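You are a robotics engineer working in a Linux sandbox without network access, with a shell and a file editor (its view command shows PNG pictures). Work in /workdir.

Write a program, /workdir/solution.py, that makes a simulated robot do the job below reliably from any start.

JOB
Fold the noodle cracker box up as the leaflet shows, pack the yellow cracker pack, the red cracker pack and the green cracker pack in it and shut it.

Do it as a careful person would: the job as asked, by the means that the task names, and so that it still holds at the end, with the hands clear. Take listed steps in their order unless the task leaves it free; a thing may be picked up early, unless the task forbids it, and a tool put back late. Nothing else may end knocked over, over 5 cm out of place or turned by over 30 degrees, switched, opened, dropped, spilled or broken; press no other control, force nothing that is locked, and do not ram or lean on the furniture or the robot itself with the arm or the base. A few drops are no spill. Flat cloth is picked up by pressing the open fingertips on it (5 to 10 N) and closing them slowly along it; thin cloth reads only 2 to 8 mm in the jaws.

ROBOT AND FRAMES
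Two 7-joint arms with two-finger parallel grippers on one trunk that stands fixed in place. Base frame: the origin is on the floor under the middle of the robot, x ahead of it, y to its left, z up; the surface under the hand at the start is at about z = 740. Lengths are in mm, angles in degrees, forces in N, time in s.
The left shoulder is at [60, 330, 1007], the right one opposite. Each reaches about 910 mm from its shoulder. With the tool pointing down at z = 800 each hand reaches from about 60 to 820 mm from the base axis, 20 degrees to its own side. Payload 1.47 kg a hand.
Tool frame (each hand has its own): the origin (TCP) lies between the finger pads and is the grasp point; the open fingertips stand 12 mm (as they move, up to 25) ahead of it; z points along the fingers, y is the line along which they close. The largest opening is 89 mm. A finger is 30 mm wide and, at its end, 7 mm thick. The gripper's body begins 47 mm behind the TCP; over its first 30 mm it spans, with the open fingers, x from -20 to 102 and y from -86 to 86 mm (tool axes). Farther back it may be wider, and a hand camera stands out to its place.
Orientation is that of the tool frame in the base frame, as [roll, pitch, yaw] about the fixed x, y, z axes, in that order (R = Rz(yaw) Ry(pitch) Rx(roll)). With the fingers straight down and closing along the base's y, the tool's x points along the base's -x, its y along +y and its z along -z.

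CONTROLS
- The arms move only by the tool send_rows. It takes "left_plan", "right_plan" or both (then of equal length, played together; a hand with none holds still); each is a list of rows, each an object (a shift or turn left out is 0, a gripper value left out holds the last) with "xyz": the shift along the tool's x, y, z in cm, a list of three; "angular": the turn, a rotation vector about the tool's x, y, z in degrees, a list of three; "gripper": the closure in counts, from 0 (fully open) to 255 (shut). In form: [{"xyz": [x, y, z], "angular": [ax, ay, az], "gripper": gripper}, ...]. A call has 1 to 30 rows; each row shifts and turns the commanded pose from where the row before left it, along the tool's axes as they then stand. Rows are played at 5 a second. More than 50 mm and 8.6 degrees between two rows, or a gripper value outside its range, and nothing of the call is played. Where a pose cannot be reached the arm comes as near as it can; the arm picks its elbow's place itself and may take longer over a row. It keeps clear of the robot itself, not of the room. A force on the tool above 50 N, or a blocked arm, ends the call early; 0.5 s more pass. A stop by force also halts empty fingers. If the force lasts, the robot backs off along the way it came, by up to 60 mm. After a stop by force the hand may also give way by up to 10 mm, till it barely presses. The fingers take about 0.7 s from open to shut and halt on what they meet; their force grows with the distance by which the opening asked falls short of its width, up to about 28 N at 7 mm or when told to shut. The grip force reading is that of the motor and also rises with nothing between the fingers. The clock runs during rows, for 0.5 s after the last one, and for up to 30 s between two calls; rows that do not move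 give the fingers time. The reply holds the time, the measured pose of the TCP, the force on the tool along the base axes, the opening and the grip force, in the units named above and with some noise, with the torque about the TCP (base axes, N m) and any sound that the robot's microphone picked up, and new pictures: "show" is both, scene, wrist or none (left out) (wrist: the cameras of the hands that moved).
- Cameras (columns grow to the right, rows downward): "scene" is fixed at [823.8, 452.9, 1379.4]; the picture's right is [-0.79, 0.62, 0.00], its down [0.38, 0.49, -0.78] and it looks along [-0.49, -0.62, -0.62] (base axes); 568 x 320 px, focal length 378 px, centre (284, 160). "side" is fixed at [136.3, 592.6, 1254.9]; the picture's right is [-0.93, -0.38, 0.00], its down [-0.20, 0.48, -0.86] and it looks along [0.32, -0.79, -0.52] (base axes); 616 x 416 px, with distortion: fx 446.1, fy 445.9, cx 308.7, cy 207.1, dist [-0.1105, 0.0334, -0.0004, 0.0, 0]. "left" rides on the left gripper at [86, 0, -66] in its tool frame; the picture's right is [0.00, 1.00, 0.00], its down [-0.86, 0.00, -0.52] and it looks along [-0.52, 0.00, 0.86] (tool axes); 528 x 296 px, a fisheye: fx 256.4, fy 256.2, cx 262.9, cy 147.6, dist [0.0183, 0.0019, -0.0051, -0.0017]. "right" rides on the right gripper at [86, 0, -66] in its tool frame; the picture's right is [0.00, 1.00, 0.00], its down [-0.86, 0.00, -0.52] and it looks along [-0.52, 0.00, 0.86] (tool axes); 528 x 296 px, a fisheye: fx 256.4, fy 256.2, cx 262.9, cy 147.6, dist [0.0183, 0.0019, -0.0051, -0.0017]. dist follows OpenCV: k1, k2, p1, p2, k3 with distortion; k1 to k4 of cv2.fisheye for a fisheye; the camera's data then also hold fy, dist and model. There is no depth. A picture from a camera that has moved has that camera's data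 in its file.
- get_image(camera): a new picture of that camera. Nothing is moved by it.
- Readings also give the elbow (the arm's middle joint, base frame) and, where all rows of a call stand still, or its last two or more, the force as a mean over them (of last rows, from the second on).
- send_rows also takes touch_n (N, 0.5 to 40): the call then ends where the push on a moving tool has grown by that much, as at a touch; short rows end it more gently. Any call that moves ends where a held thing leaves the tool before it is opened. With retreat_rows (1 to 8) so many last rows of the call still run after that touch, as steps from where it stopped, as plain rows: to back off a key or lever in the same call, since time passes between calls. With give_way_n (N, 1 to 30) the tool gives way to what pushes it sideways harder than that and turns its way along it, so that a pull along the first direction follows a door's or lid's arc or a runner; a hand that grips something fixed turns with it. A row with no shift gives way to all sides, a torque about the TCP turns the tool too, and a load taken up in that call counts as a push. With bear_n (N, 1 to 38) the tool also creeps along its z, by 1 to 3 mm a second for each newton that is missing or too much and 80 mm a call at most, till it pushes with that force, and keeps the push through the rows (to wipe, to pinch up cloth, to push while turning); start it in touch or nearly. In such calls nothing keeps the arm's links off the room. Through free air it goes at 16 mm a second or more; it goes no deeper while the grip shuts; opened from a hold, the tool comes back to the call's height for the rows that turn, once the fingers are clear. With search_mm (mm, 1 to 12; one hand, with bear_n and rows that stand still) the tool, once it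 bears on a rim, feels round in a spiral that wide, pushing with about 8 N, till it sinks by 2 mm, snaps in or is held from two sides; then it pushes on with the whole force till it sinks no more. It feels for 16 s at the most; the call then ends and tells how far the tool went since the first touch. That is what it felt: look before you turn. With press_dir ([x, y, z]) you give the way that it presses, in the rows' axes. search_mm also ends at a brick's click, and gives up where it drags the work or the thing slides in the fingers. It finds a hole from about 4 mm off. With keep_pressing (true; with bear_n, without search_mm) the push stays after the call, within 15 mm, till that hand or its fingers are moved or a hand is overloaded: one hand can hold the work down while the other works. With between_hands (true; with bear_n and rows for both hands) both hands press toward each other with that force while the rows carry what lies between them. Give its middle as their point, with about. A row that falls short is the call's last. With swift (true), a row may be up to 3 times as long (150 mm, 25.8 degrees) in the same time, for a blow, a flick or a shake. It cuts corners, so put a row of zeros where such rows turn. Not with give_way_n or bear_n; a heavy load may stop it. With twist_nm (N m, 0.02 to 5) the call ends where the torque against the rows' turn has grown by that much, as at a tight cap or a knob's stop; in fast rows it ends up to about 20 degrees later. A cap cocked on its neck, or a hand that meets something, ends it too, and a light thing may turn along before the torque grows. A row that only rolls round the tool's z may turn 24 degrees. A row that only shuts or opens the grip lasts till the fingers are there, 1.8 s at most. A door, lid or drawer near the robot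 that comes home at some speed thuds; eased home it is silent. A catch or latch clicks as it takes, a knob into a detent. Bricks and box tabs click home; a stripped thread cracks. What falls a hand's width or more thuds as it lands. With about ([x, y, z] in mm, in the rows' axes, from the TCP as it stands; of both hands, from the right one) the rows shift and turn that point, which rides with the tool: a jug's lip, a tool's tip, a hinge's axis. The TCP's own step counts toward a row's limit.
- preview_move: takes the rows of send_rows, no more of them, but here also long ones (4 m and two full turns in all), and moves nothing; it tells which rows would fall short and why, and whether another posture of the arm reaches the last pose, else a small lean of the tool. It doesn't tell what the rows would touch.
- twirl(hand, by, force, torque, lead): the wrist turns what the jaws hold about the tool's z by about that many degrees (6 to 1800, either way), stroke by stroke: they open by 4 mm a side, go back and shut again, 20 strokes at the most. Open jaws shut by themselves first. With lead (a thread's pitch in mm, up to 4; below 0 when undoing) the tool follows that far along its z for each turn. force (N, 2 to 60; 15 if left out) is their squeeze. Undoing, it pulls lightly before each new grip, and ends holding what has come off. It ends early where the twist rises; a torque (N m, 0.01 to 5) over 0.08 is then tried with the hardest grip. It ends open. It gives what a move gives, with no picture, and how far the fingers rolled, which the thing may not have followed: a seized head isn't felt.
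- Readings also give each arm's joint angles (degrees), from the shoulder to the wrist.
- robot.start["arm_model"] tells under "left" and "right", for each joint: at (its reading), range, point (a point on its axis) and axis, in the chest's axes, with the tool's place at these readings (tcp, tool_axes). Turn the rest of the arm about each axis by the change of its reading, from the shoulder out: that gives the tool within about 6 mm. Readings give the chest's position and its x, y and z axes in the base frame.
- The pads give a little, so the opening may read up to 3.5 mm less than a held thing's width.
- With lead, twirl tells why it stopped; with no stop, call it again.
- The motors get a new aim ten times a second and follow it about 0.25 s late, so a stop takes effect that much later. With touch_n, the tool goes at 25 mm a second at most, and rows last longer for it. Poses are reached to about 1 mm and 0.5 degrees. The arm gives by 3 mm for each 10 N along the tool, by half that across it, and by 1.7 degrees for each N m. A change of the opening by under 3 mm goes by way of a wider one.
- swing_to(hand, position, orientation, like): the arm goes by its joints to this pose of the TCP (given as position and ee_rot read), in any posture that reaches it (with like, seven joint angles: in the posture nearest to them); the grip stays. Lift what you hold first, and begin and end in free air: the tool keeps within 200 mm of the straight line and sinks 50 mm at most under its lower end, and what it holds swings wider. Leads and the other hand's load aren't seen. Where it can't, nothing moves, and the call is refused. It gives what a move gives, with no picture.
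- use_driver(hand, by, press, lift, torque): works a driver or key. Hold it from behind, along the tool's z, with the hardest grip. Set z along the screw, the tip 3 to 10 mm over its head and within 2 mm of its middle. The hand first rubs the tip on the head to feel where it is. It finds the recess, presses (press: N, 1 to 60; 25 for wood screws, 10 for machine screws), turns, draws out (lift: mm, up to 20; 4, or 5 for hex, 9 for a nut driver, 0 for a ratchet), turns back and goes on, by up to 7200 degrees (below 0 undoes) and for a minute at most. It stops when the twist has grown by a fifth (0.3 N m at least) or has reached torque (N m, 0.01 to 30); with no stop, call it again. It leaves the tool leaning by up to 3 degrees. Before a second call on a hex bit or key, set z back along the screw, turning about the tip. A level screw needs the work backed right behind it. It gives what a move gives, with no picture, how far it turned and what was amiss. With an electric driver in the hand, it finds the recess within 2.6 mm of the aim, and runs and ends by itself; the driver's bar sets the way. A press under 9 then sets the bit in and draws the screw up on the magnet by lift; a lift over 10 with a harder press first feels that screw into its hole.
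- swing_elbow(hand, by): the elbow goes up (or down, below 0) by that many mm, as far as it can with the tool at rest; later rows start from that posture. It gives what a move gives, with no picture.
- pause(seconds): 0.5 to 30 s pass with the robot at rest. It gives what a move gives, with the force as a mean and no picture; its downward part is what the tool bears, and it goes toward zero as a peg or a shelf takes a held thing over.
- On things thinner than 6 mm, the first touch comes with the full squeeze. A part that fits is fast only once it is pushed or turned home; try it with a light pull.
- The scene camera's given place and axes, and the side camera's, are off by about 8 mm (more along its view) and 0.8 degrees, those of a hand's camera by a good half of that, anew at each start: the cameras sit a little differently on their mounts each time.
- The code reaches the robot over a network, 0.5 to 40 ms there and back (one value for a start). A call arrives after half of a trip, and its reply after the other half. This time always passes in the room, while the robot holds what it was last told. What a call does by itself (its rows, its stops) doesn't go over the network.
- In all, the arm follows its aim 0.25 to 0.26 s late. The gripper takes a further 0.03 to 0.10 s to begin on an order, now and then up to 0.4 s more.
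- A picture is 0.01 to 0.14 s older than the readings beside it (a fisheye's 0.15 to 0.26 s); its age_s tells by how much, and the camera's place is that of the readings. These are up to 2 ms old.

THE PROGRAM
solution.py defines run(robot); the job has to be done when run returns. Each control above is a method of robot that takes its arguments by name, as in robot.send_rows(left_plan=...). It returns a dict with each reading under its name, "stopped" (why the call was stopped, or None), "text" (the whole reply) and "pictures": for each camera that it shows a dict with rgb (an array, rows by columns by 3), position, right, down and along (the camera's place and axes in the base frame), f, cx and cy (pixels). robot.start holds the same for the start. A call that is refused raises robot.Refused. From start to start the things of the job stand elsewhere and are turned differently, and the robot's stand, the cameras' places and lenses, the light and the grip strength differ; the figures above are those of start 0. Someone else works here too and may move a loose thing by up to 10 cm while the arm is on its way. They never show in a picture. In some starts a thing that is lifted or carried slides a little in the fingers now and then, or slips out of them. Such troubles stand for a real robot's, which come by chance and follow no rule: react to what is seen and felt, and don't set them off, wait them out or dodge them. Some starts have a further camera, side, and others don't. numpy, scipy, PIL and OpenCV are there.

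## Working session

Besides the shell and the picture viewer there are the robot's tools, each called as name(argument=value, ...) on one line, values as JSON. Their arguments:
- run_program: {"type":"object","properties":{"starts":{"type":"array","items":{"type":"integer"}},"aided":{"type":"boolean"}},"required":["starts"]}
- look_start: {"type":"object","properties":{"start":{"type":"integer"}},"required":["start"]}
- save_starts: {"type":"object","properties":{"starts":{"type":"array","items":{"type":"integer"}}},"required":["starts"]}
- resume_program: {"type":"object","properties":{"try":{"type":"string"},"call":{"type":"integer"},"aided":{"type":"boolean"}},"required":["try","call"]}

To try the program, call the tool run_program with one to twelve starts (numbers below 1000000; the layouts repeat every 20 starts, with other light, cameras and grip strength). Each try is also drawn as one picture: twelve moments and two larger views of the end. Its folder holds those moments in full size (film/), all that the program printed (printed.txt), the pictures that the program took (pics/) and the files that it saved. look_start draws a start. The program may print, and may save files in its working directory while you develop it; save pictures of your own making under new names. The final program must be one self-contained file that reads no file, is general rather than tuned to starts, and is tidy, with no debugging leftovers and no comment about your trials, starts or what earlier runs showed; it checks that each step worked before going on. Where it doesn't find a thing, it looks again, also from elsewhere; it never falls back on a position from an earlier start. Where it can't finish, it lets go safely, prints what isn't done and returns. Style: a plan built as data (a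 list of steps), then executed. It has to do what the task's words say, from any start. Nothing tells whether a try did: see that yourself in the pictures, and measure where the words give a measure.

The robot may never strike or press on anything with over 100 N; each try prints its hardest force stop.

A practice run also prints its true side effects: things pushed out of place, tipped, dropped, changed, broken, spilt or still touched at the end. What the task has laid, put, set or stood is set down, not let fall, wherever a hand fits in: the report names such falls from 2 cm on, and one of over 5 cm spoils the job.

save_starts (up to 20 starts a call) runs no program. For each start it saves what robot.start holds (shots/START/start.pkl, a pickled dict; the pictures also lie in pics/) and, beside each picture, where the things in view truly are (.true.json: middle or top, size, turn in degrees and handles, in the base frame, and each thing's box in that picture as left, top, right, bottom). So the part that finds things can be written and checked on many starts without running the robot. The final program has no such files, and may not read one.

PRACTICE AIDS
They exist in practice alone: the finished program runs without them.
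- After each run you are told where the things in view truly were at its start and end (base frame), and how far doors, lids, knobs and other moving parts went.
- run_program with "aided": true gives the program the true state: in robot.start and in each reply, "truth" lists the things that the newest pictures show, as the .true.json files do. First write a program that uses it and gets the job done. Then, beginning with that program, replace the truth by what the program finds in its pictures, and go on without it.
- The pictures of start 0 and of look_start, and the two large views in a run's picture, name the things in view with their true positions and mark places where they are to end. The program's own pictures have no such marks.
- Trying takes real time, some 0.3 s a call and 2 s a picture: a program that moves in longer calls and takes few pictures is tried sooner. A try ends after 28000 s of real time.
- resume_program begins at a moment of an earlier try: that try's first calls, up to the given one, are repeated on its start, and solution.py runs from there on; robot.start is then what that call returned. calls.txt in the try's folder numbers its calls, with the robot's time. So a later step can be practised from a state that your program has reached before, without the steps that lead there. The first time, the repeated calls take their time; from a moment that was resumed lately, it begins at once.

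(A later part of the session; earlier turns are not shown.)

run_program(starts=[46,52,22,113,49,51,55,54,28,36,39,41], aided=true)

```text
start 46: the program ran to its end; ended at 1058 s after 741 calls; force stops 0; side effects: none; picture: runs/057_start46/film.png
truly, at the start (base frame, mm): noodle cracker box middle [472.0, -82.0, 741.0], turned 170.0 degrees; yellow cracker pack middle [319.0, 173.0, 750.0], turned 17.0 degrees; noodle cracker box inside top [471.0, -83.0, 743.0], turned 170.0 degrees; red cracker pack middle [379.0, 285.0, 750.0], turned -4.0 degrees; green cracker pack middle [598.0, 301.0, 750.0], turned -51.0 degrees; bamboo slat middle [405.0, 392.0, 756.0], turned 0.0 degrees; bamboo slat middle [405.0, 446.0, 756.0], turned 0.0 degrees; dowel cap middle [550.0, 430.0, 749.0], turned 90.0 degrees; bamboo slat middle [405.0, 500.0, 756.0], turned 0.0 degrees; dowel cap middle [550.0, 485.0, 749.0], turned 90.0 degrees; dowel cap middle [605.0, 430.0, 749.0], turned 90.0 degrees; noodle cracker box back wall middle [452.0, -191.0, 741.0], turned to -0.0 degrees (shut 90.0, open 0.0); bamboo slat middle [405.0, 554.0, 756.0], turned 0.0 degrees; noodle cracker box right side middle [348.0, -59.0, 741.0], turned to 0.0 degrees (shut 90.0, open 0.0); dowel cap middle [605.0, 485.0, 749.0], turned 90.0 degrees; noodle cracker box right back ear middle [329.0, -168.0, 741.0], turned to 0.0 degrees (shut 90.0, open 0.0)
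truly, at the end (base frame, mm): noodle cracker box middle [372.0, 78.0, 741.0], turned -174.0 degrees; yellow cracker pack middle [318.0, 71.0, 753.0], turned 99.0 degrees; noodle cracker box inside top [373.0, 77.0, 743.0], turned -174.0 degrees; red cracker pack middle [428.0, 83.0, 753.0], turned -85.0 degrees; green cracker pack middle [373.0, 78.0, 753.0], turned -84.0 degrees; noodle cracker box wall top middle [364.0, 161.0, 790.0], turned to 84.1 degrees (shut 90.0, open 0.0); noodle cracker box right lid wing middle [275.0, 67.0, 771.0], turned to 88.0 degrees (shut 90.0, open 0.0); noodle cracker box lid middle [373.0, 74.0, 789.0], turned to 89.9 degrees (shut 90.0, open 0.0); noodle cracker box right side middle [272.0, 68.0, 766.0], turned to 90.9 degrees (shut 90.0, open 0.0); noodle cracker box right front ear middle [292.0, 154.0, 765.0], turned to 89.6 degrees (shut 90.0, open 0.0); noodle cracker box lid flap middle [365.0, 151.0, 770.0], turned to 98.6 degrees (shut 90.0, open 0.0); noodle cracker box front wall middle [364.0, 165.0, 766.0], turned to 89.4 degrees (shut 90.0, open 0.0); noodle cracker box inner wall middle [364.0, 158.0, 767.0], turned to 95.0 degrees (shut 90.0, open 0.0); noodle cracker box right back ear middle [307.0, -12.0, 765.0], turned to 89.7 degrees (shut 90.0, open 0.0); noodle cracker box left front ear middle [435.0, 169.0, 765.0], turned to 89.6 degrees (shut 90.0, open 0.0); noodle cracker box back wall middle [381.0, -8.0, 766.0], turned to 90.2 degrees (shut 90.0, open 0.0)
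truly, parts that move: noodle cracker box back wall turns from 90 (shut) to 0 (open) degrees: -0 at the start, -1.3 to 90.5 on the way, 90.2 at the end; noodle cracker box right side turns from 90 (shut) to 0 (open) degrees: 0 at the start, -0.1 to 156.3 on the way, 90.9 at the end; noodle cracker box right back ear turns from 90 (shut) to 0 (open) degrees: 0 at the start, -64.1 to 163.8 on the way, 89.7 at the end; noodle cracker box front wall turns from 90 (shut) to 0 (open) degrees: -0 at the start, -0.1 to 90.7 on the way, 89.4 at the end; noodle cracker box left side turns from 90 (shut) to 0 (open) degrees: 0 at the start, 0 to 158.7 on the way, 90.7 at the end; noodle cracker box left back ear turns from 90 (shut) to 0 (open) degrees: 0 at the start, -71.4 to 164 on the way, 89.7 at the end; noodle cracker box wall top turns from 90 (shut) to 0 (open) degrees: -0 at the start, -0.2 to 85.6 on the way, 84.1 at the end; noodle cracker box right front ear turns from 90 (shut) to 0 (open) degrees: -0 at the start, -64.1 to 166.7 on the way, 89.6 at the end

start 52: the program ran to its end; ended at 1026 s after 742 calls; force stops 0; side effects: none; picture: runs/057_start52/film.png
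truly, at the start (base frame, mm): noodle cracker box middle [395.0, -134.0, 741.0], turned 177.0 degrees; yellow cracker pack middle [407.0, 103.0, 750.0], turned -6.0 degrees; noodle cracker box inside top [394.0, -135.0, 743.0], turned 177.0 degrees; red cracker pack middle [406.0, 223.0, 750.0], turned 162.0 degrees; green cracker pack middle [589.0, 224.0, 750.0], turned 23.0 degrees; noodle cracker box left side middle [520.0, -141.0, 741.0], turned to 0.0 degrees (shut 90.0, open 0.0); noodle cracker box front wall middle [401.0, -23.0, 741.0], turned to -0.0 degrees (shut 90.0, open 0.0); bamboo slat middle [405.0, 342.0, 756.0], turned 0.0 degrees; noodle cracker box left front ear middle [527.0, -29.0, 741.0], turned to -0.0 degrees (shut 90.0, open 0.0); noodle cracker box wall top middle [403.0, 4.0, 741.0], turned to -0.0 degrees (shut 90.0, open 0.0); noodle cracker box back wall middle [388.0, -244.0, 741.0], turned to -0.0 degrees (shut 90.0, open 0.0); noodle cracker box left back ear middle [513.0, -251.0, 741.0], turned to 0.0 degrees (shut 90.0, open 0.0); noodle cracker box inner wall middle [405.0, 31.0, 741.0], turned to -0.0 degrees (shut 90.0, open 0.0); bamboo slat middle [405.0, 396.0, 756.0], turned 0.0 degrees; noodle cracker box right side middle [269.0, -126.0, 741.0], turned to 0.0 degrees (shut 90.0, open 0.0); noodle cracker box right front ear middle [276.0, -14.0, 741.0], turned to -0.0 degrees (shut 90.0, open 0.0)
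truly, at the end (base frame, mm): noodle cracker box middle [374.0, 81.0, 741.0], turned -174.0 degrees; yellow cracker pack middle [316.0, 73.0, 753.0], turned 98.0 degrees; red cracker pack middle [431.0, 86.0, 753.0], turned 97.0 degrees; green cracker pack middle [373.0, 80.0, 753.0], turned 97.0 degrees; noodle cracker box wall top middle [365.0, 164.0, 790.0], turned to 78.8 degrees (shut 90.0, open 0.0); noodle cracker box right lid wing middle [277.0, 69.0, 771.0], turned to 87.9 degrees (shut 90.0, open 0.0); noodle cracker box lid middle [375.0, 76.0, 790.0], turned to 89.7 degrees (shut 90.0, open 0.0); noodle cracker box right side middle [273.0, 70.0, 766.0], turned to 90.5 degrees (shut 90.0, open 0.0); noodle cracker box right front ear middle [293.0, 156.0, 765.0], turned to 89.6 degrees (shut 90.0, open 0.0); noodle cracker box lid flap middle [366.0, 154.0, 770.0], turned to 99.2 degrees (shut 90.0, open 0.0); noodle cracker box inner wall middle [365.0, 160.0, 767.0], turned to 100.2 degrees (shut 90.0, open 0.0); noodle cracker box front wall middle [365.0, 167.0, 766.0], turned to 89.5 degrees (shut 90.0, open 0.0); noodle cracker box right back ear middle [309.0, -10.0, 765.0], turned to 89.8 degrees (shut 90.0, open 0.0); noodle cracker box left front ear middle [437.0, 171.0, 765.0], turned to 89.6 degrees (shut 90.0, open 0.0); noodle cracker box back wall middle [383.0, -5.0, 766.0], turned to 90.3 degrees (shut 90.0, open 0.0); noodle cracker box left lid wing middle [471.0, 90.0, 771.0], turned to 87.9 degrees (shut 90.0, open 0.0)
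truly, parts that move: noodle cracker box left side turns from 90 (shut) to 0 (open) degrees: 0 at the start, 0 to 158.2 on the way, 90.3 at the end; noodle cracker box front wall turns from 90 (shut) to 0 (open) degrees: -0 at the start, -0.1 to 90.7 on the way, 89.5 at the end; noodle cracker box left front ear turns from 90 (shut) to 0 (open) degrees: -0 at the start, -69.7 to 165.2 on the way, 89.6 at the end; noodle cracker box wall top turns from 90 (shut) to 0 (open) degrees: -0 at the start, -0.2 to 83.9 on the way, 78.8 at the end; noodle cracker box back wall turns from 90 (shut) to 0 (open) degrees: -0 at the start, -1 to 90.5 on the way, 90.3 at the end; noodle cracker box left back ear turns from 90 (shut) to 0 (open) degrees: 0 at the start, -69.7 to 165.5 on the way, 89.8 at the end; noodle cracker box inner wall turns from 90 (shut) to 0 (open) degrees: -0 at the start, -0 to 138.7 on the way, 100.2 at the end; noodle cracker box right side turns from 90 (shut) to 0 (open) degrees: 0 at the start, -0.1 to 156.8 on the way, 90.5 at the end

start 22: the program ran to its end; ended at 1075 s after 750 calls; force stops 0; side effects: none; picture: runs/057_start22/film.png
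truly, at the start (base frame, mm): noodle cracker box middle [431.0, -72.0, 741.0], turned -174.0 degrees; yellow cracker pack middle [332.0, 180.0, 750.0], turned -6.0 degrees; noodle cracker box inside top [431.0, -73.0, 743.0], turned -174.0 degrees; red cracker pack middle [356.0, 298.0, 750.0], turned -158.0 degrees; green cracker pack middle [537.0, 257.0, 750.0], turned 62.0 degrees; box leaflet middle [712.0, -77.0, 873.0], turned -93.0 degrees; bamboo slat middle [405.0, 392.0, 756.0], turned 0.0 degrees; noodle cracker box left side middle [556.0, -58.0, 741.0], turned to 0.0 degrees (shut 90.0, open 0.0); noodle cracker box left back ear middle [567.0, -168.0, 741.0], turned to 0.0 degrees (shut 90.0, open 0.0); bamboo slat middle [405.0, 446.0, 756.0], turned 0.0 degrees; noodle cracker box back wall middle [443.0, -182.0, 741.0], turned to -0.0 degrees (shut 90.0, open 0.0); dowel cap middle [550.0, 430.0, 749.0], turned 90.0 degrees; bamboo slat middle [405.0, 500.0, 756.0], turned 0.0 degrees; dowel cap middle [550.0, 485.0, 749.0], turned 90.0 degrees; dowel cap middle [605.0, 430.0, 749.0], turned 90.0 degrees; noodle cracker box left front ear middle [543.0, 54.0, 741.0], turned to -0.0 degrees (shut 90.0, open 0.0)
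truly, at the end (base frame, mm): noodle cracker box middle [370.0, 77.0, 741.0], turned -175.0 degrees; yellow cracker pack middle [314.0, 70.0, 753.0], turned 96.0 degrees; noodle cracker box inside top [371.0, 75.0, 743.0], turned -175.0 degrees; red cracker pack middle [426.0, 81.0, 753.0], turned -86.0 degrees; green cracker pack middle [370.0, 76.0, 753.0], turned 96.0 degrees; noodle cracker box wall top middle [363.0, 160.0, 790.0], turned to 82.0 degrees (shut 90.0, open 0.0); noodle cracker box right lid wing middle [273.0, 66.0, 769.0], turned to 88.0 degrees (shut 90.0, open 0.0); noodle cracker box lid middle [371.0, 72.0, 788.0], turned to 91.0 degrees (shut 90.0, open 0.0); noodle cracker box right side middle [270.0, 67.0, 766.0], turned to 91.0 degrees (shut 90.0, open 0.0); noodle cracker box right front ear middle [291.0, 153.0, 765.0], turned to 89.6 degrees (shut 90.0, open 0.0); noodle cracker box front wall middle [362.0, 163.0, 766.0], turned to 89.5 degrees (shut 90.0, open 0.0); noodle cracker box inner wall middle [363.0, 156.0, 767.0], turned to 97.1 degrees (shut 90.0, open 0.0); noodle cracker box right back ear middle [304.0, -13.0, 765.0], turned to 89.6 degrees (shut 90.0, open 0.0); noodle cracker box lid flap middle [364.0, 149.0, 767.0], turned to 98.8 degrees (shut 90.0, open 0.0); noodle cracker box left front ear middle [434.0, 167.0, 765.0], turned to 89.6 degrees (shut 90.0, open 0.0); noodle cracker box back wall middle [378.0, -9.0, 766.0], turned to 90.0 degrees (shut 90.0, open 0.0)
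truly, parts that move: noodle cracker box left side turns from 90 (shut) to 0 (open) degrees: 0 at the start, 0 to 157.8 on the way, 91 at the end; noodle cracker box left back ear turns from 90 (shut) to 0 (open) degrees: 0 at the start, -68.7 to 165.7 on the way, 89.6 at the end; noodle cracker box back wall turns from 90 (shut) to 0 (open) degrees: -0 at the start, -0.9 to 90.5 on the way, 90 at the end; noodle cracker box left front ear turns from 90 (shut) to 0 (open) degrees: -0 at the start, -68.7 to 164.1 on the way, 89.6 at the end; noodle cracker box front wall turns from 90 (shut) to 0 (open) degrees: -0 at the start, -0.1 to 90.7 on the way, 89.5 at the end; noodle cracker box left lid wing turns from 90 (shut) to 0 (open) degrees: 0 at the start, 0 to 104.2 on the way, 88 at the end; noodle cracker box lid turns from 90 (shut) to 0 (open) degrees: 0 at the start, -0.3 to 91.1 on the way, 91 at the end; noodle cracker box wall top turns from 90 (shut) to 0 (open) degrees: -0 at the start, -0.3 to 84.4 on the way, 82 at the end

start 113: the program ran to its end; ended at 1080 s after 783 calls; force stops 0; side effects: none; picture: runs/057_start113/film.png
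truly, at the start (base frame, mm): noodle cracker box middle [404.0, -216.0, 741.0], turned -158.0 degrees; yellow cracker pack middle [351.0, 81.0, 750.0], turned 90.0 degrees; noodle cracker box inside top [404.0, -217.0, 743.0], turned -158.0 degrees; red cracker pack middle [474.0, 85.0, 750.0], turned -102.0 degrees; green cracker pack middle [282.0, 88.0, 750.0], turned -91.0 degrees; bamboo slat middle [405.0, 192.0, 756.0], turned 0.0 degrees; bamboo slat middle [405.0, 246.0, 756.0], turned 0.0 degrees; dowel cap middle [550.0, 230.0, 749.0], turned 90.0 degrees; noodle cracker box left front ear middle [477.0, -64.0, 741.0], turned to -0.0 degrees (shut 90.0, open 0.0); bamboo slat middle [405.0, 300.0, 756.0], turned 0.0 degrees; dowel cap middle [605.0, 230.0, 749.0], turned 90.0 degrees; dowel cap middle [550.0, 285.0, 749.0], turned 90.0 degrees; noodle cracker box inner wall middle [341.0, -63.0, 741.0], turned to -0.0 degrees (shut 90.0, open 0.0); noodle cracker box wall top middle [351.0, -88.0, 741.0], turned to -0.0 degrees (shut 90.0, open 0.0); dowel cap middle [605.0, 285.0, 749.0], turned 90.0 degrees; noodle cracker box front wall middle [362.0, -113.0, 741.0], turned to -0.0 degrees (shut 90.0, open 0.0)
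truly, at the end (base frame, mm): noodle cracker box middle [376.0, 75.0, 741.0], turned -176.0 degrees; yellow cracker pack middle [322.0, 70.0, 753.0], turned 94.0 degrees; noodle cracker box inside top [376.0, 73.0, 743.0], turned -176.0 degrees; red cracker pack middle [433.0, 77.0, 753.0], turned -85.0 degrees; green cracker pack middle [376.0, 73.0, 753.0], turned -86.0 degrees; noodle cracker box wall top middle [370.0, 158.0, 790.0], turned to 77.5 degrees (shut 90.0, open 0.0); noodle cracker box lid middle [376.0, 70.0, 788.0], turned to 90.8 degrees (shut 90.0, open 0.0); noodle cracker box right lid wing middle [278.0, 67.0, 769.0], turned to 88.0 degrees (shut 90.0, open 0.0); noodle cracker box right side middle [275.0, 69.0, 766.0], turned to 91.1 degrees (shut 90.0, open 0.0); noodle cracker box right front ear middle [299.0, 154.0, 765.0], turned to 89.6 degrees (shut 90.0, open 0.0); noodle cracker box inner wall middle [371.0, 155.0, 767.0], turned to 101.5 degrees (shut 90.0, open 0.0); noodle cracker box front wall middle [370.0, 162.0, 766.0], turned to 89.6 degrees (shut 90.0, open 0.0); noodle cracker box lid flap middle [371.0, 148.0, 767.0], turned to 100.2 degrees (shut 90.0, open 0.0); bamboo slat middle [405.0, 192.0, 756.0], turned 0.0 degrees; noodle cracker box left front ear middle [442.0, 163.0, 765.0], turned to 89.6 degrees (shut 90.0, open 0.0); bamboo slat middle [405.0, 246.0, 756.0], turned 0.0 degrees
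truly, parts that move: noodle cracker box left front ear turns from 90 (shut) to 0 (open) degrees: -0 at the start, -69.1 to 166.8 on the way, 89.6 at the end; noodle cracker box inner wall turns from 90 (shut) to 0 (open) degrees: -0 at the start, -0 to 141.1 on the way, 101.5 at the end; noodle cracker box wall top turns from 90 (shut) to 0 (open) degrees: -0 at the start, -0.6 to 84.9 on the way, 77.5 at the end; noodle cracker box front wall turns from 90 (shut) to 0 (open) degrees: -0 at the start, -0.1 to 90.7 on the way, 89.6 at the end; noodle cracker box back wall turns from 90 (shut) to 0 (open) degrees: -0 at the start, -1.4 to 90.5 on the way, 90.1 at the end; noodle cracker box right side turns from 90 (shut) to 0 (open) degrees: 0 at the start, -0.4 to 157.3 on the way, 91.1 at the end; noodle cracker box right back ear turns from 90 (shut) to 0 (open) degrees: 0 at the start, -67.1 to 165.3 on the way, 89.7 at the end; noodle cracker box left side turns from 90 (shut) to 0 (open) degrees: 0 at the start, 0 to 158 on the way, 90.9 at the end

start 49: the program ran to its end; ended at 1086 s after 761 calls; force stops 0; side effects: none; picture: runs/057_start49/film.png
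truly, at the start (base frame, mm): noodle cracker box middle [413.0, -184.0, 741.0], turned 158.0 degrees; yellow cracker pack middle [324.0, 42.0, 750.0], turned 26.0 degrees; noodle cracker box inside top [412.0, -186.0, 743.0], turned 158.0 degrees; red cracker pack middle [296.0, 214.0, 750.0], turned -11.0 degrees; green cracker pack middle [497.0, 177.0, 750.0], turned 52.0 degrees; noodle cracker box left back ear middle [487.0, -334.0, 741.0], turned to 0.0 degrees (shut 90.0, open 0.0); noodle cracker box left side middle [529.0, -232.0, 741.0], turned to 0.0 degrees (shut 90.0, open 0.0); noodle cracker box back wall middle [371.0, -287.0, 741.0], turned to -0.0 degrees (shut 90.0, open 0.0); noodle cracker box left lid wing middle [437.0, -431.0, 741.0], turned to 0.0 degrees (shut 90.0, open 0.0); noodle cracker box lid middle [331.0, -385.0, 741.0], turned to 0.0 degrees (shut 90.0, open 0.0); box leaflet middle [721.0, -199.0, 873.0], turned -74.0 degrees; noodle cracker box left front ear middle [571.0, -128.0, 741.0], turned to -0.0 degrees (shut 90.0, open 0.0); noodle cracker box front wall middle [455.0, -82.0, 741.0], turned to -0.0 degrees (shut 90.0, open 0.0); noodle cracker box right back ear middle [255.0, -239.0, 741.0], turned to 0.0 degrees (shut 90.0, open 0.0); noodle cracker box right side middle [296.0, -137.0, 741.0], turned to 0.0 degrees (shut 90.0, open 0.0); noodle cracker box wall top middle [465.0, -56.0, 741.0], turned to -0.0 degrees (shut 90.0, open 0.0)
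truly, at the end (base frame, mm): noodle cracker box middle [371.0, 86.0, 741.0], turned -173.0 degrees; yellow cracker pack middle [318.0, 78.0, 753.0], turned 100.0 degrees; noodle cracker box inside top [371.0, 85.0, 743.0], turned -173.0 degrees; red cracker pack middle [428.0, 92.0, 753.0], turned -86.0 degrees; green cracker pack middle [373.0, 85.0, 753.0], turned 97.0 degrees; noodle cracker box wall top middle [361.0, 169.0, 790.0], turned to 80.7 degrees (shut 90.0, open 0.0); noodle cracker box right lid wing middle [274.0, 74.0, 771.0], turned to 88.0 degrees (shut 90.0, open 0.0); noodle cracker box lid middle [371.0, 82.0, 789.0], turned to 89.9 degrees (shut 90.0, open 0.0); noodle cracker box right side middle [270.0, 75.0, 766.0], turned to 91.0 degrees (shut 90.0, open 0.0); noodle cracker box right front ear middle [290.0, 161.0, 765.0], turned to 89.6 degrees (shut 90.0, open 0.0); noodle cracker box lid flap middle [362.0, 159.0, 769.0], turned to 100.1 degrees (shut 90.0, open 0.0); noodle cracker box inner wall middle [361.0, 166.0, 767.0], turned to 98.3 degrees (shut 90.0, open 0.0); noodle cracker box front wall middle [361.0, 173.0, 766.0], turned to 89.5 degrees (shut 90.0, open 0.0); noodle cracker box right back ear middle [306.0, -5.0, 765.0], turned to 89.8 degrees (shut 90.0, open 0.0); noodle cracker box left front ear middle [433.0, 178.0, 766.0], turned to 89.6 degrees (shut 90.0, open 0.0); bamboo slat middle [355.0, 292.0, 756.0], turned 0.0 degrees
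truly, parts that move: noodle cracker box left back ear turns from 90 (shut) to 0 (open) degrees: 0 at the start, -68.5 to 164.7 on the way, 89.8 at the end; noodle cracker box left side turns from 90 (shut) to 0 (open) degrees: 0 at the start, 0 to 157.8 on the way, 90 at the end; noodle cracker box back wall turns from 90 (shut) to 0 (open) degrees: -0 at the start, -1 to 90.5 on the way, 90.3 at the end; noodle cracker box left lid wing turns from 90 (shut) to 0 (open) degrees: 0 at the start, 0 to 103.8 on the way, 87.8 at the end; noodle cracker box lid turns from 90 (shut) to 0 (open) degrees: 0 at the start, -0.4 to 89.9 on the way, 89.9 at the end; noodle cracker box left front ear turns from 90 (shut) to 0 (open) degrees: -0 at the start, -68.6 to 164.6 on the way, 89.6 at the end; noodle cracker box front wall turns from 90 (shut) to 0 (open) degrees: -0 at the start, -0.1 to 90.7 on the way, 89.5 at the end; noodle cracker box right back ear turns from 90 (shut) to 0 (open) degrees: 0 at the start, -68.8 to 165 on the way, 89.8 at the end

start 51: the program ran to its end; ended at 1068 s after 792 calls; force stops 0; side effects: none; picture: runs/057_start51/film.png
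truly, at the start (base frame, mm): noodle cracker box middle [437.0, -174.0, 741.0], turned 170.0 degrees; yellow cracker pack middle [398.0, 75.0, 750.0], turned -178.0 degrees; noodle cracker box inside top [436.0, -176.0, 743.0], turned 170.0 degrees; red cracker pack middle [385.0, 222.0, 750.0], turned 165.0 degrees; green cracker pack middle [568.0, 142.0, 750.0], turned 18.0 degrees; bamboo slat middle [405.0, 292.0, 756.0], turned 0.0 degrees; bamboo slat middle [405.0, 346.0, 756.0], turned 0.0 degrees; noodle cracker box back wall middle [418.0, -283.0, 741.0], turned to -0.0 degrees (shut 90.0, open 0.0); dowel cap middle [550.0, 330.0, 749.0], turned 90.0 degrees; noodle cracker box right side middle [313.0, -152.0, 741.0], turned to 0.0 degrees (shut 90.0, open 0.0); noodle cracker box inner wall middle [465.0, -11.0, 741.0], turned to -0.0 degrees (shut 90.0, open 0.0); noodle cracker box front wall middle [456.0, -65.0, 741.0], turned to -0.0 degrees (shut 90.0, open 0.0); noodle cracker box left side middle [561.0, -196.0, 741.0], turned to 0.0 degrees (shut 90.0, open 0.0); noodle cracker box right back ear middle [294.0, -261.0, 741.0], turned to 0.0 degrees (shut 90.0, open 0.0); bamboo slat middle [405.0, 400.0, 756.0], turned 0.0 degrees; noodle cracker box wall top middle [461.0, -38.0, 741.0], turned to -0.0 degrees (shut 90.0, open 0.0)
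truly, at the end (base frame, mm): noodle cracker box middle [368.0, 83.0, 741.0], turned -174.0 degrees; yellow cracker pack middle [311.0, 75.0, 753.0], turned -82.0 degrees; noodle cracker box inside top [368.0, 81.0, 743.0], turned -174.0 degrees; red cracker pack middle [422.0, 86.0, 753.0], turned 92.0 degrees; green cracker pack middle [368.0, 82.0, 753.0], turned 95.0 degrees; noodle cracker box right lid wing middle [271.0, 72.0, 771.0], turned to 88.0 degrees (shut 90.0, open 0.0); noodle cracker box wall top middle [359.0, 166.0, 790.0], turned to 80.0 degrees (shut 90.0, open 0.0); noodle cracker box lid middle [368.0, 78.0, 790.0], turned to 89.5 degrees (shut 90.0, open 0.0); noodle cracker box right side middle [267.0, 73.0, 766.0], turned to 90.8 degrees (shut 90.0, open 0.0); noodle cracker box right front ear middle [288.0, 159.0, 765.0], turned to 89.6 degrees (shut 90.0, open 0.0); noodle cracker box lid flap middle [360.0, 156.0, 771.0], turned to 98.9 degrees (shut 90.0, open 0.0); noodle cracker box inner wall middle [360.0, 162.0, 767.0], turned to 99.0 degrees (shut 90.0, open 0.0); noodle cracker box front wall middle [359.0, 169.0, 766.0], turned to 89.5 degrees (shut 90.0, open 0.0); noodle cracker box right back ear middle [302.0, -8.0, 765.0], turned to 89.7 degrees (shut 90.0, open 0.0); noodle cracker box left front ear middle [431.0, 173.0, 765.0], turned to 89.6 degrees (shut 90.0, open 0.0); noodle cracker box back wall middle [376.0, -3.0, 766.0], turned to 90.2 degrees (shut 90.0, open 0.0)
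truly, parts that move: noodle cracker box back wall turns from 90 (shut) to 0 (open) degrees: -0 at the start, -1.4 to 90.5 on the way, 90.2 at the end; noodle cracker box right side turns from 90 (shut) to 0 (open) degrees: 0 at the start, 0 to 157.6 on the way, 90.8 at the end; noodle cracker box inner wall turns from 90 (shut) to 0 (open) degrees: -0 at the start, -0 to 141 on the way, 99 at the end; noodle cracker box front wall turns from 90 (shut) to 0 (open) degrees: -0 at the start, -0.1 to 90.7 on the way, 89.5 at the end; noodle cracker box left side turns from 90 (shut) to 0 (open) degrees: 0 at the start, -0.2 to 157.8 on the way, 90.6 at the end; noodle cracker box right back ear turns from 90 (shut) to 0 (open) degrees: 0 at the start, -68.1 to 164.6 on the way, 89.7 at the end; noodle cracker box wall top turns from 90 (shut) to 0 (open) degrees: -0 at the start, -0.6 to 84.7 on the way, 80 at the end; noodle cracker box left back ear turns from 90 (shut) to 0 (open) degrees: 0 at the start, -68.2 to 164.2 on the way, 89.7 at the end

start 55: the program ran to its end; ended at 1049 s after 734 calls; force stops 0; side effects: none; picture: runs/057_start55/film.png
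truly, at the start (base frame, mm): noodle cracker box middle [499.0, -191.0, 741.0], turned 173.0 degrees; yellow cracker pack middle [431.0, 118.0, 750.0], turned 27.0 degrees; noodle cracker box inside top [498.0, -192.0, 743.0], turned 173.0 degrees; red cracker pack middle [444.0, 223.0, 750.0], turned 10.0 degrees; green cracker pack middle [588.0, 81.0, 750.0], turned -61.0 degrees; noodle cracker box right side middle [374.0, -176.0, 741.0], turned to 0.0 degrees (shut 90.0, open 0.0); noodle cracker box right back ear middle [361.0, -286.0, 741.0], turned to 0.0 degrees (shut 90.0, open 0.0); noodle cracker box back wall middle [486.0, -301.0, 741.0], turned to -0.0 degrees (shut 90.0, open 0.0); noodle cracker box right front ear middle [387.0, -65.0, 741.0], turned to -0.0 degrees (shut 90.0, open 0.0); noodle cracker box front wall middle [511.0, -81.0, 741.0], turned to -0.0 degrees (shut 90.0, open 0.0); bamboo slat middle [405.0, 292.0, 756.0], turned 0.0 degrees; noodle cracker box wall top middle [515.0, -53.0, 741.0], turned to -0.0 degrees (shut 90.0, open 0.0); noodle cracker box inner wall middle [518.0, -27.0, 741.0], turned to -0.0 degrees (shut 90.0, open 0.0); noodle cracker box right lid wing middle [358.0, -395.0, 741.0], turned to 0.0 degrees (shut 90.0, open 0.0); noodle cracker box left side middle [623.0, -205.0, 741.0], turned to 0.0 degrees (shut 90.0, open 0.0); bamboo slat middle [405.0, 346.0, 756.0], turned 0.0 degrees
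truly, at the end (base frame, mm): noodle cracker box middle [372.0, 79.0, 741.0], turned -174.0 degrees; yellow cracker pack middle [316.0, 70.0, 753.0], turned 96.0 degrees; noodle cracker box inside top [372.0, 77.0, 743.0], turned -174.0 degrees; red cracker pack middle [429.0, 81.0, 753.0], turned 96.0 degrees; green cracker pack middle [371.0, 78.0, 753.0], turned -84.0 degrees; noodle cracker box wall top middle [364.0, 162.0, 790.0], turned to 78.8 degrees (shut 90.0, open 0.0); noodle cracker box right lid wing middle [275.0, 67.0, 770.0], turned to 88.0 degrees (shut 90.0, open 0.0); noodle cracker box lid middle [372.0, 74.0, 789.0], turned to 90.1 degrees (shut 90.0, open 0.0); noodle cracker box right side middle [271.0, 69.0, 766.0], turned to 91.0 degrees (shut 90.0, open 0.0); noodle cracker box right front ear middle [292.0, 155.0, 765.0], turned to 89.6 degrees (shut 90.0, open 0.0); noodle cracker box lid flap middle [365.0, 152.0, 769.0], turned to 99.3 degrees (shut 90.0, open 0.0); noodle cracker box inner wall middle [364.0, 158.0, 767.0], turned to 100.2 degrees (shut 90.0, open 0.0); noodle cracker box front wall middle [363.0, 165.0, 766.0], turned to 89.5 degrees (shut 90.0, open 0.0); noodle cracker box right back ear middle [307.0, -11.0, 765.0], turned to 89.8 degrees (shut 90.0, open 0.0); noodle cracker box left front ear middle [435.0, 169.0, 765.0], turned to 89.6 degrees (shut 90.0, open 0.0); noodle cracker box back wall middle [381.0, -7.0, 766.0], turned to 90.3 degrees (shut 90.0, open 0.0)
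truly, parts that move: noodle cracker box right side turns from 90 (shut) to 0 (open) degrees: 0 at the start, 0 to 158.8 on the way, 91 at the end; noodle cracker box right back ear turns from 90 (shut) to 0 (open) degrees: 0 at the start, -72.1 to 164.9 on the way, 89.8 at the end; noodle cracker box back wall turns from 90 (shut) to 0 (open) degrees: -0 at the start, -1.4 to 90.5 on the way, 90.3 at the end; noodle cracker box right front ear turns from 90 (shut) to 0 (open) degrees: -0 at the start, -72.1 to 164.6 on the way, 89.6 at the end; noodle cracker box front wall turns from 90 (shut) to 0 (open) degrees: -0 at the start, -0.1 to 90.7 on the way, 89.5 at the end; noodle cracker box wall top turns from 90 (shut) to 0 (open) degrees: -0 at the start, -0.1 to 84.2 on the way, 78.8 at the end; noodle cracker box inner wall turns from 90 (shut) to 0 (open) degrees: -0 at the start, -0 to 140.5 on the way, 100.2 at the end; noodle cracker box right lid wing turns from 90 (shut) to 0 (open) degrees: 0 at the start, 0 to 101.8 on the way, 88 at the end

start 54: the program ran to its end; ended at 1233 s after 913 calls; force stops 0; side effects: none; picture: runs/057_start54/film.png
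truly, at the start (base frame, mm): noodle cracker box middle [487.0, -130.0, 741.0], turned 171.0 degrees; yellow cracker pack middle [330.0, 119.0, 750.0], turned -5.0 degrees; noodle cracker box inside top [486.0, -132.0, 743.0], turned 171.0 degrees; red cracker pack middle [374.0, 245.0, 750.0], turned 128.0 degrees; green cracker pack middle [598.0, 181.0, 750.0], turned -95.0 degrees; bamboo slat middle [405.0, 342.0, 756.0], turned 0.0 degrees; bamboo slat middle [405.0, 396.0, 756.0], turned 0.0 degrees; dowel cap middle [550.0, 380.0, 749.0], turned 90.0 degrees; bamboo slat middle [405.0, 450.0, 756.0], turned 0.0 degrees; noodle cracker box right side middle [362.0, -112.0, 741.0], turned to 0.0 degrees (shut 90.0, open 0.0); dowel cap middle [550.0, 435.0, 749.0], turned 90.0 degrees; noodle cracker box back wall middle [470.0, -240.0, 741.0], turned to -0.0 degrees (shut 90.0, open 0.0); dowel cap middle [605.0, 380.0, 749.0], turned 90.0 degrees; noodle cracker box right back ear middle [346.0, -221.0, 741.0], turned to 0.0 degrees (shut 90.0, open 0.0); bamboo slat middle [405.0, 504.0, 756.0], turned 0.0 degrees; dowel cap middle [605.0, 435.0, 749.0], turned 90.0 degrees
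truly, at the end (base frame, mm): noodle cracker box middle [377.0, 80.0, 741.0], turned -173.0 degrees; yellow cracker pack middle [322.0, 71.0, 753.0], turned 99.0 degrees; noodle cracker box inside top [377.0, 79.0, 743.0], turned -173.0 degrees; red cracker pack middle [434.0, 87.0, 753.0], turned 93.0 degrees; green cracker pack middle [378.0, 77.0, 753.0], turned -83.0 degrees; noodle cracker box wall top middle [367.0, 163.0, 790.0], turned to 79.2 degrees (shut 90.0, open 0.0); noodle cracker box right lid wing middle [280.0, 68.0, 771.0], turned to 87.8 degrees (shut 90.0, open 0.0); noodle cracker box lid middle [378.0, 76.0, 790.0], turned to 89.3 degrees (shut 90.0, open 0.0); noodle cracker box right side middle [276.0, 69.0, 766.0], turned to 90.1 degrees (shut 90.0, open 0.0); noodle cracker box lid flap middle [368.0, 154.0, 771.0], turned to 99.1 degrees (shut 90.0, open 0.0); noodle cracker box right front ear middle [296.0, 155.0, 765.0], turned to 89.6 degrees (shut 90.0, open 0.0); noodle cracker box inner wall middle [368.0, 160.0, 767.0], turned to 99.8 degrees (shut 90.0, open 0.0); noodle cracker box front wall middle [367.0, 167.0, 766.0], turned to 89.5 degrees (shut 90.0, open 0.0); noodle cracker box right back ear middle [313.0, -11.0, 765.0], turned to 89.8 degrees (shut 90.0, open 0.0); noodle cracker box left front ear middle [439.0, 172.0, 765.0], turned to 89.6 degrees (shut 90.0, open 0.0); noodle cracker box back wall middle [387.0, -5.0, 766.0], turned to 90.3 degrees (shut 90.0, open 0.0)
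truly, parts that move: noodle cracker box right side turns from 90 (shut) to 0 (open) degrees: 0 at the start, 0 to 157.6 on the way, 90.1 at the end; noodle cracker box back wall turns from 90 (shut) to 0 (open) degrees: -0 at the start, -0.9 to 90.5 on the way, 90.3 at the end; noodle cracker box right back ear turns from 90 (shut) to 0 (open) degrees: 0 at the start, -68 to 166.1 on the way, 89.8 at the end; noodle cracker box front wall turns from 90 (shut) to 0 (open) degrees: -0 at the start, -0.1 to 90.7 on the way, 89.5 at the end; noodle cracker box right front ear turns from 90 (shut) to 0 (open) degrees: -0 at the start, -68 to 166.1 on the way, 89.6 at the end; noodle cracker box left side turns from 90 (shut) to 0 (open) degrees: 0 at the start, -0.1 to 158.3 on the way, 90.3 at the end; noodle cracker box wall top turns from 90 (shut) to 0 (open) degrees: -0 at the start, -0.5 to 84.1 on the way, 79.2 at the end; noodle cracker box lid turns from 90 (shut) to 0 (open) degrees: 0 at the start, -0.3 to 89.3 on the way, 89.3 at the end

start 28: the program ran to its end; ended at 1037 s after 752 calls; force stops 0; side effects: none; picture: runs/057_start28/film.png
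truly, at the start (base frame, mm): noodle cracker box middle [500.0, -138.0, 741.0], turned -176.0 degrees; yellow cracker pack middle [308.0, 95.0, 750.0], turned -164.0 degrees; noodle cracker box inside top [500.0, -140.0, 743.0], turned -176.0 degrees; red cracker pack middle [255.0, 237.0, 750.0], turned -78.0 degrees; green cracker pack middle [452.0, 246.0, 750.0], turned -174.0 degrees; noodle cracker box right side middle [374.0, -148.0, 741.0], turned to 0.0 degrees (shut 90.0, open 0.0); noodle cracker box front wall middle [491.0, -28.0, 741.0], turned to -0.0 degrees (shut 90.0, open 0.0); noodle cracker box right front ear middle [366.0, -36.0, 741.0], turned to -0.0 degrees (shut 90.0, open 0.0); noodle cracker box wall top middle [489.0, -1.0, 741.0], turned to -0.0 degrees (shut 90.0, open 0.0); noodle cracker box back wall middle [508.0, -249.0, 741.0], turned to -0.0 degrees (shut 90.0, open 0.0); noodle cracker box right back ear middle [383.0, -258.0, 741.0], turned to 0.0 degrees (shut 90.0, open 0.0); bamboo slat middle [355.0, 342.0, 756.0], turned 0.0 degrees; dowel cap middle [500.0, 380.0, 749.0], turned 90.0 degrees; noodle cracker box inner wall middle [487.0, 26.0, 741.0], turned to -0.0 degrees (shut 90.0, open 0.0); dowel cap middle [555.0, 380.0, 749.0], turned 90.0 degrees; bamboo slat middle [355.0, 396.0, 756.0], turned 0.0 degrees
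truly, at the end (base frame, mm): noodle cracker box middle [376.0, 76.0, 741.0], turned -172.0 degrees; yellow cracker pack middle [321.0, 66.0, 753.0], turned -81.0 degrees; noodle cracker box inside top [376.0, 74.0, 743.0], turned -172.0 degrees; red cracker pack middle [431.0, 83.0, 753.0], turned -83.0 degrees; green cracker pack middle [377.0, 74.0, 753.0], turned 98.0 degrees; noodle cracker box wall top middle [364.0, 159.0, 790.0], turned to 79.5 degrees (shut 90.0, open 0.0); noodle cracker box right lid wing middle [280.0, 60.0, 769.0], turned to 88.0 degrees (shut 90.0, open 0.0); noodle cracker box lid middle [377.0, 71.0, 788.0], turned to 90.8 degrees (shut 90.0, open 0.0); noodle cracker box right side middle [276.0, 61.0, 766.0], turned to 91.1 degrees (shut 90.0, open 0.0); noodle cracker box right front ear middle [293.0, 148.0, 765.0], turned to 89.6 degrees (shut 90.0, open 0.0); noodle cracker box inner wall middle [364.0, 155.0, 767.0], turned to 99.5 degrees (shut 90.0, open 0.0); noodle cracker box front wall middle [363.0, 162.0, 766.0], turned to 89.5 degrees (shut 90.0, open 0.0); noodle cracker box lid flap middle [365.0, 149.0, 767.0], turned to 98.7 degrees (shut 90.0, open 0.0); noodle cracker box right back ear middle [315.0, -17.0, 765.0], turned to 89.7 degrees (shut 90.0, open 0.0); noodle cracker box left front ear middle [435.0, 169.0, 765.0], turned to 89.6 degrees (shut 90.0, open 0.0); noodle cracker box back wall middle [388.0, -10.0, 766.0], turned to 90.2 degrees (shut 90.0, open 0.0)
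truly, parts that move: noodle cracker box right side turns from 90 (shut) to 0 (open) degrees: 0 at the start, 0 to 157.6 on the way, 91.1 at the end; noodle cracker box front wall turns from 90 (shut) to 0 (open) degrees: -0 at the start, -0.1 to 90.7 on the way, 89.5 at the end; noodle cracker box right front ear turns from 90 (shut) to 0 (open) degrees: -0 at the start, -68 to 165.9 on the way, 89.6 at the end; noodle cracker box wall top turns from 90 (shut) to 0 (open) degrees: -0 at the start, -0.6 to 85.1 on the way, 79.5 at the end; noodle cracker box back wall turns from 90 (shut) to 0 (open) degrees: -0 at the start, -1.4 to 90.5 on the way, 90.2 at the end; noodle cracker box right back ear turns from 90 (shut) to 0 (open) degrees: 0 at the start, -68 to 164.5 on the way, 89.7 at the end; noodle cracker box inner wall turns from 90 (shut) to 0 (open) degrees: -0 at the start, -0 to 141.2 on the way, 99.5 at the end; noodle cracker box left side turns from 90 (shut) to 0 (open) degrees: 0 at the start, 0 to 158.2 on the way, 90.4 at the end

start 36: the program ran to its end; ended at 1058 s after 760 calls; force stops 0; side effects: none; picture: runs/057_start36/film.png
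truly, at the start (base frame, mm): noodle cracker box middle [454.0, -158.0, 741.0], turned -159.0 degrees; yellow cracker pack middle [389.0, 67.0, 750.0], turned -162.0 degrees; noodle cracker box inside top [455.0, -160.0, 743.0], turned -159.0 degrees; red cracker pack middle [371.0, 185.0, 750.0], turned 14.0 degrees; green cracker pack middle [663.0, 73.0, 750.0], turned -121.0 degrees; noodle cracker box right side middle [337.0, -203.0, 741.0], turned to 0.0 degrees (shut 90.0, open 0.0); noodle cracker box back wall middle [493.0, -262.0, 741.0], turned to -0.0 degrees (shut 90.0, open 0.0); noodle cracker box right back ear middle [376.0, -306.0, 741.0], turned to 0.0 degrees (shut 90.0, open 0.0); noodle cracker box front wall middle [415.0, -55.0, 741.0], turned to -0.0 degrees (shut 90.0, open 0.0); bamboo slat middle [405.0, 292.0, 756.0], turned 0.0 degrees; noodle cracker box right front ear middle [297.0, -97.0, 741.0], turned to -0.0 degrees (shut 90.0, open 0.0); noodle cracker box wall top middle [406.0, -29.0, 741.0], turned to -0.0 degrees (shut 90.0, open 0.0); noodle cracker box left side middle [572.0, -114.0, 741.0], turned to 0.0 degrees (shut 90.0, open 0.0); noodle cracker box inner wall middle [396.0, -4.0, 741.0], turned to -0.0 degrees (shut 90.0, open 0.0); noodle cracker box left back ear middle [611.0, -217.0, 741.0], turned to 0.0 degrees (shut 90.0, open 0.0); bamboo slat middle [405.0, 346.0, 756.0], turned 0.0 degrees
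truly, at the end (base frame, mm): noodle cracker box middle [371.0, 77.0, 741.0], turned -173.0 degrees; yellow cracker pack middle [318.0, 68.0, 753.0], turned -81.0 degrees; noodle cracker box inside top [371.0, 75.0, 743.0], turned -173.0 degrees; red cracker pack middle [427.0, 82.0, 753.0], turned 95.0 degrees; green cracker pack middle [372.0, 74.0, 753.0], turned -83.0 degrees; noodle cracker box wall top middle [362.0, 160.0, 790.0], turned to 81.7 degrees (shut 90.0, open 0.0); noodle cracker box right lid wing middle [274.0, 64.0, 770.0], turned to 88.0 degrees (shut 90.0, open 0.0); noodle cracker box lid middle [372.0, 72.0, 789.0], turned to 90.2 degrees (shut 90.0, open 0.0); noodle cracker box right side middle [271.0, 65.0, 766.0], turned to 90.8 degrees (shut 90.0, open 0.0); noodle cracker box front wall middle [361.0, 163.0, 766.0], turned to 89.5 degrees (shut 90.0, open 0.0); noodle cracker box lid flap middle [363.0, 150.0, 769.0], turned to 98.3 degrees (shut 90.0, open 0.0); noodle cracker box inner wall middle [362.0, 156.0, 767.0], turned to 97.3 degrees (shut 90.0, open 0.0); noodle cracker box right front ear middle [290.0, 151.0, 765.0], turned to 89.6 degrees (shut 90.0, open 0.0); noodle cracker box right back ear middle [307.0, -14.0, 765.0], turned to 89.8 degrees (shut 90.0, open 0.0); noodle cracker box left front ear middle [433.0, 168.0, 765.0], turned to 89.6 degrees (shut 90.0, open 0.0); bamboo slat middle [405.0, 292.0, 756.0], turned 0.0 degrees
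truly, parts that move: noodle cracker box right side turns from 90 (shut) to 0 (open) degrees: 0 at the start, 0 to 158 on the way, 90.8 at the end; noodle cracker box back wall turns from 90 (shut) to 0 (open) degrees: -0 at the start, -1.4 to 90.5 on the way, 90.3 at the end; noodle cracker box right back ear turns from 90 (shut) to 0 (open) degrees: 0 at the start, -69.4 to 164.8 on the way, 89.8 at the end; noodle cracker box front wall turns from 90 (shut) to 0 (open) degrees: -0 at the start, -0.1 to 90.7 on the way, 89.5 at the end; noodle cracker box right front ear turns from 90 (shut) to 0 (open) degrees: -0 at the start, -69.4 to 166.2 on the way, 89.6 at the end; noodle cracker box wall top turns from 90 (shut) to 0 (open) degrees: -0 at the start, -0.3 to 85.2 on the way, 81.7 at the end; noodle cracker box left side turns from 90 (shut) to 0 (open) degrees: 0 at the start, 0 to 156.7 on the way, 90.1 at the end; noodle cracker box inner wall turns from 90 (shut) to 0 (open) degrees: -0 at the start, -0 to 140.9 on the way, 97.3 at the end

start 39: the program ran to its end; ended at 1079 s after 788 calls; force stops 0; side effects: none; picture: runs/057_start39/film.png
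truly, at the start (base frame, mm): noodle cracker box middle [370.0, -202.0, 741.0], turned -171.0 degrees; yellow cracker pack middle [357.0, 48.0, 750.0], turned 2.0 degrees; noodle cracker box inside top [370.0, -203.0, 743.0], turned -171.0 degrees; red cracker pack middle [306.0, 154.0, 750.0], turned -17.0 degrees; green cracker pack middle [552.0, 100.0, 750.0], turned 29.0 degrees; noodle cracker box left back ear middle [511.0, -291.0, 741.0], turned to 0.0 degrees (shut 90.0, open 0.0); noodle cracker box left side middle [494.0, -182.0, 741.0], turned to 0.0 degrees (shut 90.0, open 0.0); dowel cap middle [500.0, 280.0, 749.0], turned 90.0 degrees; noodle cracker box back wall middle [387.0, -311.0, 741.0], turned to -0.0 degrees (shut 90.0, open 0.0); dowel cap middle [555.0, 280.0, 749.0], turned 90.0 degrees; bamboo slat middle [355.0, 242.0, 756.0], turned 0.0 degrees; box leaflet middle [715.0, -222.0, 873.0], turned -85.0 degrees; noodle cracker box left lid wing middle [518.0, -400.0, 741.0], turned to 0.0 degrees (shut 90.0, open 0.0); dowel cap middle [500.0, 335.0, 749.0], turned 90.0 degrees; bamboo slat middle [355.0, 296.0, 756.0], turned 0.0 degrees; noodle cracker box lid middle [404.0, -415.0, 741.0], turned to 0.0 degrees (shut 90.0, open 0.0)
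truly, at the end (base frame, mm): noodle cracker box middle [375.0, 79.0, 741.0], turned -175.0 degrees; yellow cracker pack middle [320.0, 72.0, 753.0], turned 99.0 degrees; noodle cracker box inside top [375.0, 77.0, 743.0], turned -175.0 degrees; red cracker pack middle [430.0, 81.0, 753.0], turned -86.0 degrees; green cracker pack middle [376.0, 78.0, 753.0], turned 96.0 degrees; noodle cracker box wall top middle [367.0, 162.0, 790.0], turned to 75.7 degrees (shut 90.0, open 0.0); noodle cracker box right lid wing middle [277.0, 68.0, 771.0], turned to 88.0 degrees (shut 90.0, open 0.0); noodle cracker box lid middle [375.0, 74.0, 789.0], turned to 89.8 degrees (shut 90.0, open 0.0); noodle cracker box right side middle [274.0, 69.0, 766.0], turned to 90.8 degrees (shut 90.0, open 0.0); noodle cracker box right front ear middle [295.0, 155.0, 765.0], turned to 89.6 degrees (shut 90.0, open 0.0); noodle cracker box lid flap middle [368.0, 152.0, 770.0], turned to 98.1 degrees (shut 90.0, open 0.0); noodle cracker box inner wall middle [367.0, 158.0, 768.0], turned to 103.2 degrees (shut 90.0, open 0.0); noodle cracker box front wall middle [366.0, 165.0, 766.0], turned to 89.6 degrees (shut 90.0, open 0.0); noodle cracker box right back ear middle [309.0, -11.0, 765.0], turned to 89.8 degrees (shut 90.0, open 0.0); bamboo slat middle [355.0, 242.0, 756.0], turned 0.0 degrees; noodle cracker box left front ear middle [438.0, 168.0, 765.0], turned to 89.6 degrees (shut 90.0, open 0.0)
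truly, parts that move: noodle cracker box left back ear turns from 90 (shut) to 0 (open) degrees: 0 at the start, -71.1 to 166.8 on the way, 89.8 at the end; noodle cracker box left side turns from 90 (shut) to 0 (open) degrees: 0 at the start, 0 to 158.6 on the way, 90.6 at the end; noodle cracker box back wall turns from 90 (shut) to 0 (open) degrees: -0 at the start, -1.3 to 90.5 on the way, 90.3 at the end; noodle cracker box left lid wing turns from 90 (shut) to 0 (open) degrees: 0 at the start, 0 to 106.5 on the way, 87.9 at the end; noodle cracker box lid turns from 90 (shut) to 0 (open) degrees: 0 at the start, -0.3 to 89.8 on the way, 89.8 at the end; noodle cracker box left front ear turns from 90 (shut) to 0 (open) degrees: -0 at the start, -71.1 to 165.4 on the way, 89.6 at the end; noodle cracker box front wall turns from 90 (shut) to 0 (open) degrees: -0 at the start, -0.1 to 90.7 on the way, 89.6 at the end; noodle cracker box right back ear turns from 90 (shut) to 0 (open) degrees: 0 at the start, -71.1 to 164.5 on the way, 89.8 at the end

start 41: the program ran to its end; ended at 1022 s after 729 calls; force stops 0; side effects: none; picture: runs/057_start41/film.png
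truly, at the start (base frame, mm): noodle cracker box middle [387.0, -212.0, 741.0], turned -177.0 degrees; yellow cracker pack middle [407.0, 53.0, 750.0], turned 23.0 degrees; noodle cracker box inside top [388.0, -213.0, 743.0], turned -177.0 degrees; red cracker pack middle [385.0, 191.0, 750.0], turned -15.0 degrees; green cracker pack middle [566.0, 61.0, 750.0], turned -132.0 degrees; noodle cracker box left back ear middle [518.0, -315.0, 741.0], turned to 0.0 degrees (shut 90.0, open 0.0); bamboo slat middle [405.0, 292.0, 756.0], turned 0.0 degrees; noodle cracker box left side middle [513.0, -205.0, 741.0], turned to 0.0 degrees (shut 90.0, open 0.0); noodle cracker box left lid wing middle [514.0, -425.0, 741.0], turned to 0.0 degrees (shut 90.0, open 0.0); noodle cracker box back wall middle [393.0, -322.0, 741.0], turned to -0.0 degrees (shut 90.0, open 0.0); bamboo slat middle [405.0, 346.0, 756.0], turned 0.0 degrees; noodle cracker box inner wall middle [379.0, -47.0, 741.0], turned to -0.0 degrees (shut 90.0, open 0.0); dowel cap middle [550.0, 330.0, 749.0], turned 90.0 degrees; noodle cracker box lid middle [399.0, -428.0, 741.0], turned to 0.0 degrees (shut 90.0, open 0.0); noodle cracker box wall top middle [380.0, -74.0, 741.0], turned to -0.0 degrees (shut 90.0, open 0.0); noodle cracker box left front ear middle [507.0, -93.0, 741.0], turned to -0.0 degrees (shut 90.0, open 0.0)
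truly, at the end (base frame, mm): noodle cracker box middle [374.0, 78.0, 741.0], turned -172.0 degrees; yellow cracker pack middle [317.0, 68.0, 753.0], turned 99.0 degrees; noodle cracker box inside top [374.0, 76.0, 743.0], turned -172.0 degrees; red cracker pack middle [428.0, 84.0, 753.0], turned -84.0 degrees; green cracker pack middle [374.0, 79.0, 753.0], turned -82.0 degrees; noodle cracker box wall top middle [362.0, 160.0, 790.0], turned to 80.9 degrees (shut 90.0, open 0.0); noodle cracker box right lid wing middle [277.0, 63.0, 771.0], turned to 87.9 degrees (shut 90.0, open 0.0); noodle cracker box lid middle [374.0, 73.0, 789.0], turned to 89.9 degrees (shut 90.0, open 0.0); noodle cracker box right side middle [273.0, 64.0, 766.0], turned to 90.6 degrees (shut 90.0, open 0.0); noodle cracker box right front ear middle [291.0, 151.0, 765.0], turned to 89.6 degrees (shut 90.0, open 0.0); noodle cracker box lid flap middle [364.0, 150.0, 769.0], turned to 99.9 degrees (shut 90.0, open 0.0); noodle cracker box front wall middle [362.0, 164.0, 766.0], turned to 89.5 degrees (shut 90.0, open 0.0); noodle cracker box inner wall middle [363.0, 157.0, 767.0], turned to 98.1 degrees (shut 90.0, open 0.0); noodle cracker box right back ear middle [311.0, -15.0, 765.0], turned to 89.8 degrees (shut 90.0, open 0.0); noodle cracker box left front ear middle [434.0, 170.0, 766.0], turned to 89.6 degrees (shut 90.0, open 0.0); noodle cracker box back wall middle [385.0, -8.0, 766.0], turned to 90.3 degrees (shut 90.0, open 0.0)
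truly, parts that move: noodle cracker box left back ear turns from 90 (shut) to 0 (open) degrees: 0 at the start, -68.2 to 164.3 on the way, 89.8 at the end; noodle cracker box left side turns from 90 (shut) to 0 (open) degrees: 0 at the start, 0 to 157.8 on the way, 89.8 at the end; noodle cracker box left lid wing turns from 90 (shut) to 0 (open) degrees: 0 at the start, 0 to 106.3 on the way, 87.8 at the end; noodle cracker box back wall turns from 90 (shut) to 0 (open) degrees: -0 at the start, -1.5 to 90.5 on the way, 90.3 at the end; noodle cracker box inner wall turns from 90 (shut) to 0 (open) degrees: -0 at the start, -0 to 139.5 on the way, 98.1 at the end; noodle cracker box lid turns from 90 (shut) to 0 (open) degrees: 0 at the start, -0.5 to 89.9 on the way, 89.9 at the end; noodle cracker box wall top turns from 90 (shut) to 0 (open) degrees: -0 at the start, -3.4 to 84 on the way, 80.9 at the end; noodle cracker box left front ear turns from 90 (shut) to 0 (open) degrees: -0 at the start, -68.2 to 165.4 on the way, 89.6 at the end
```

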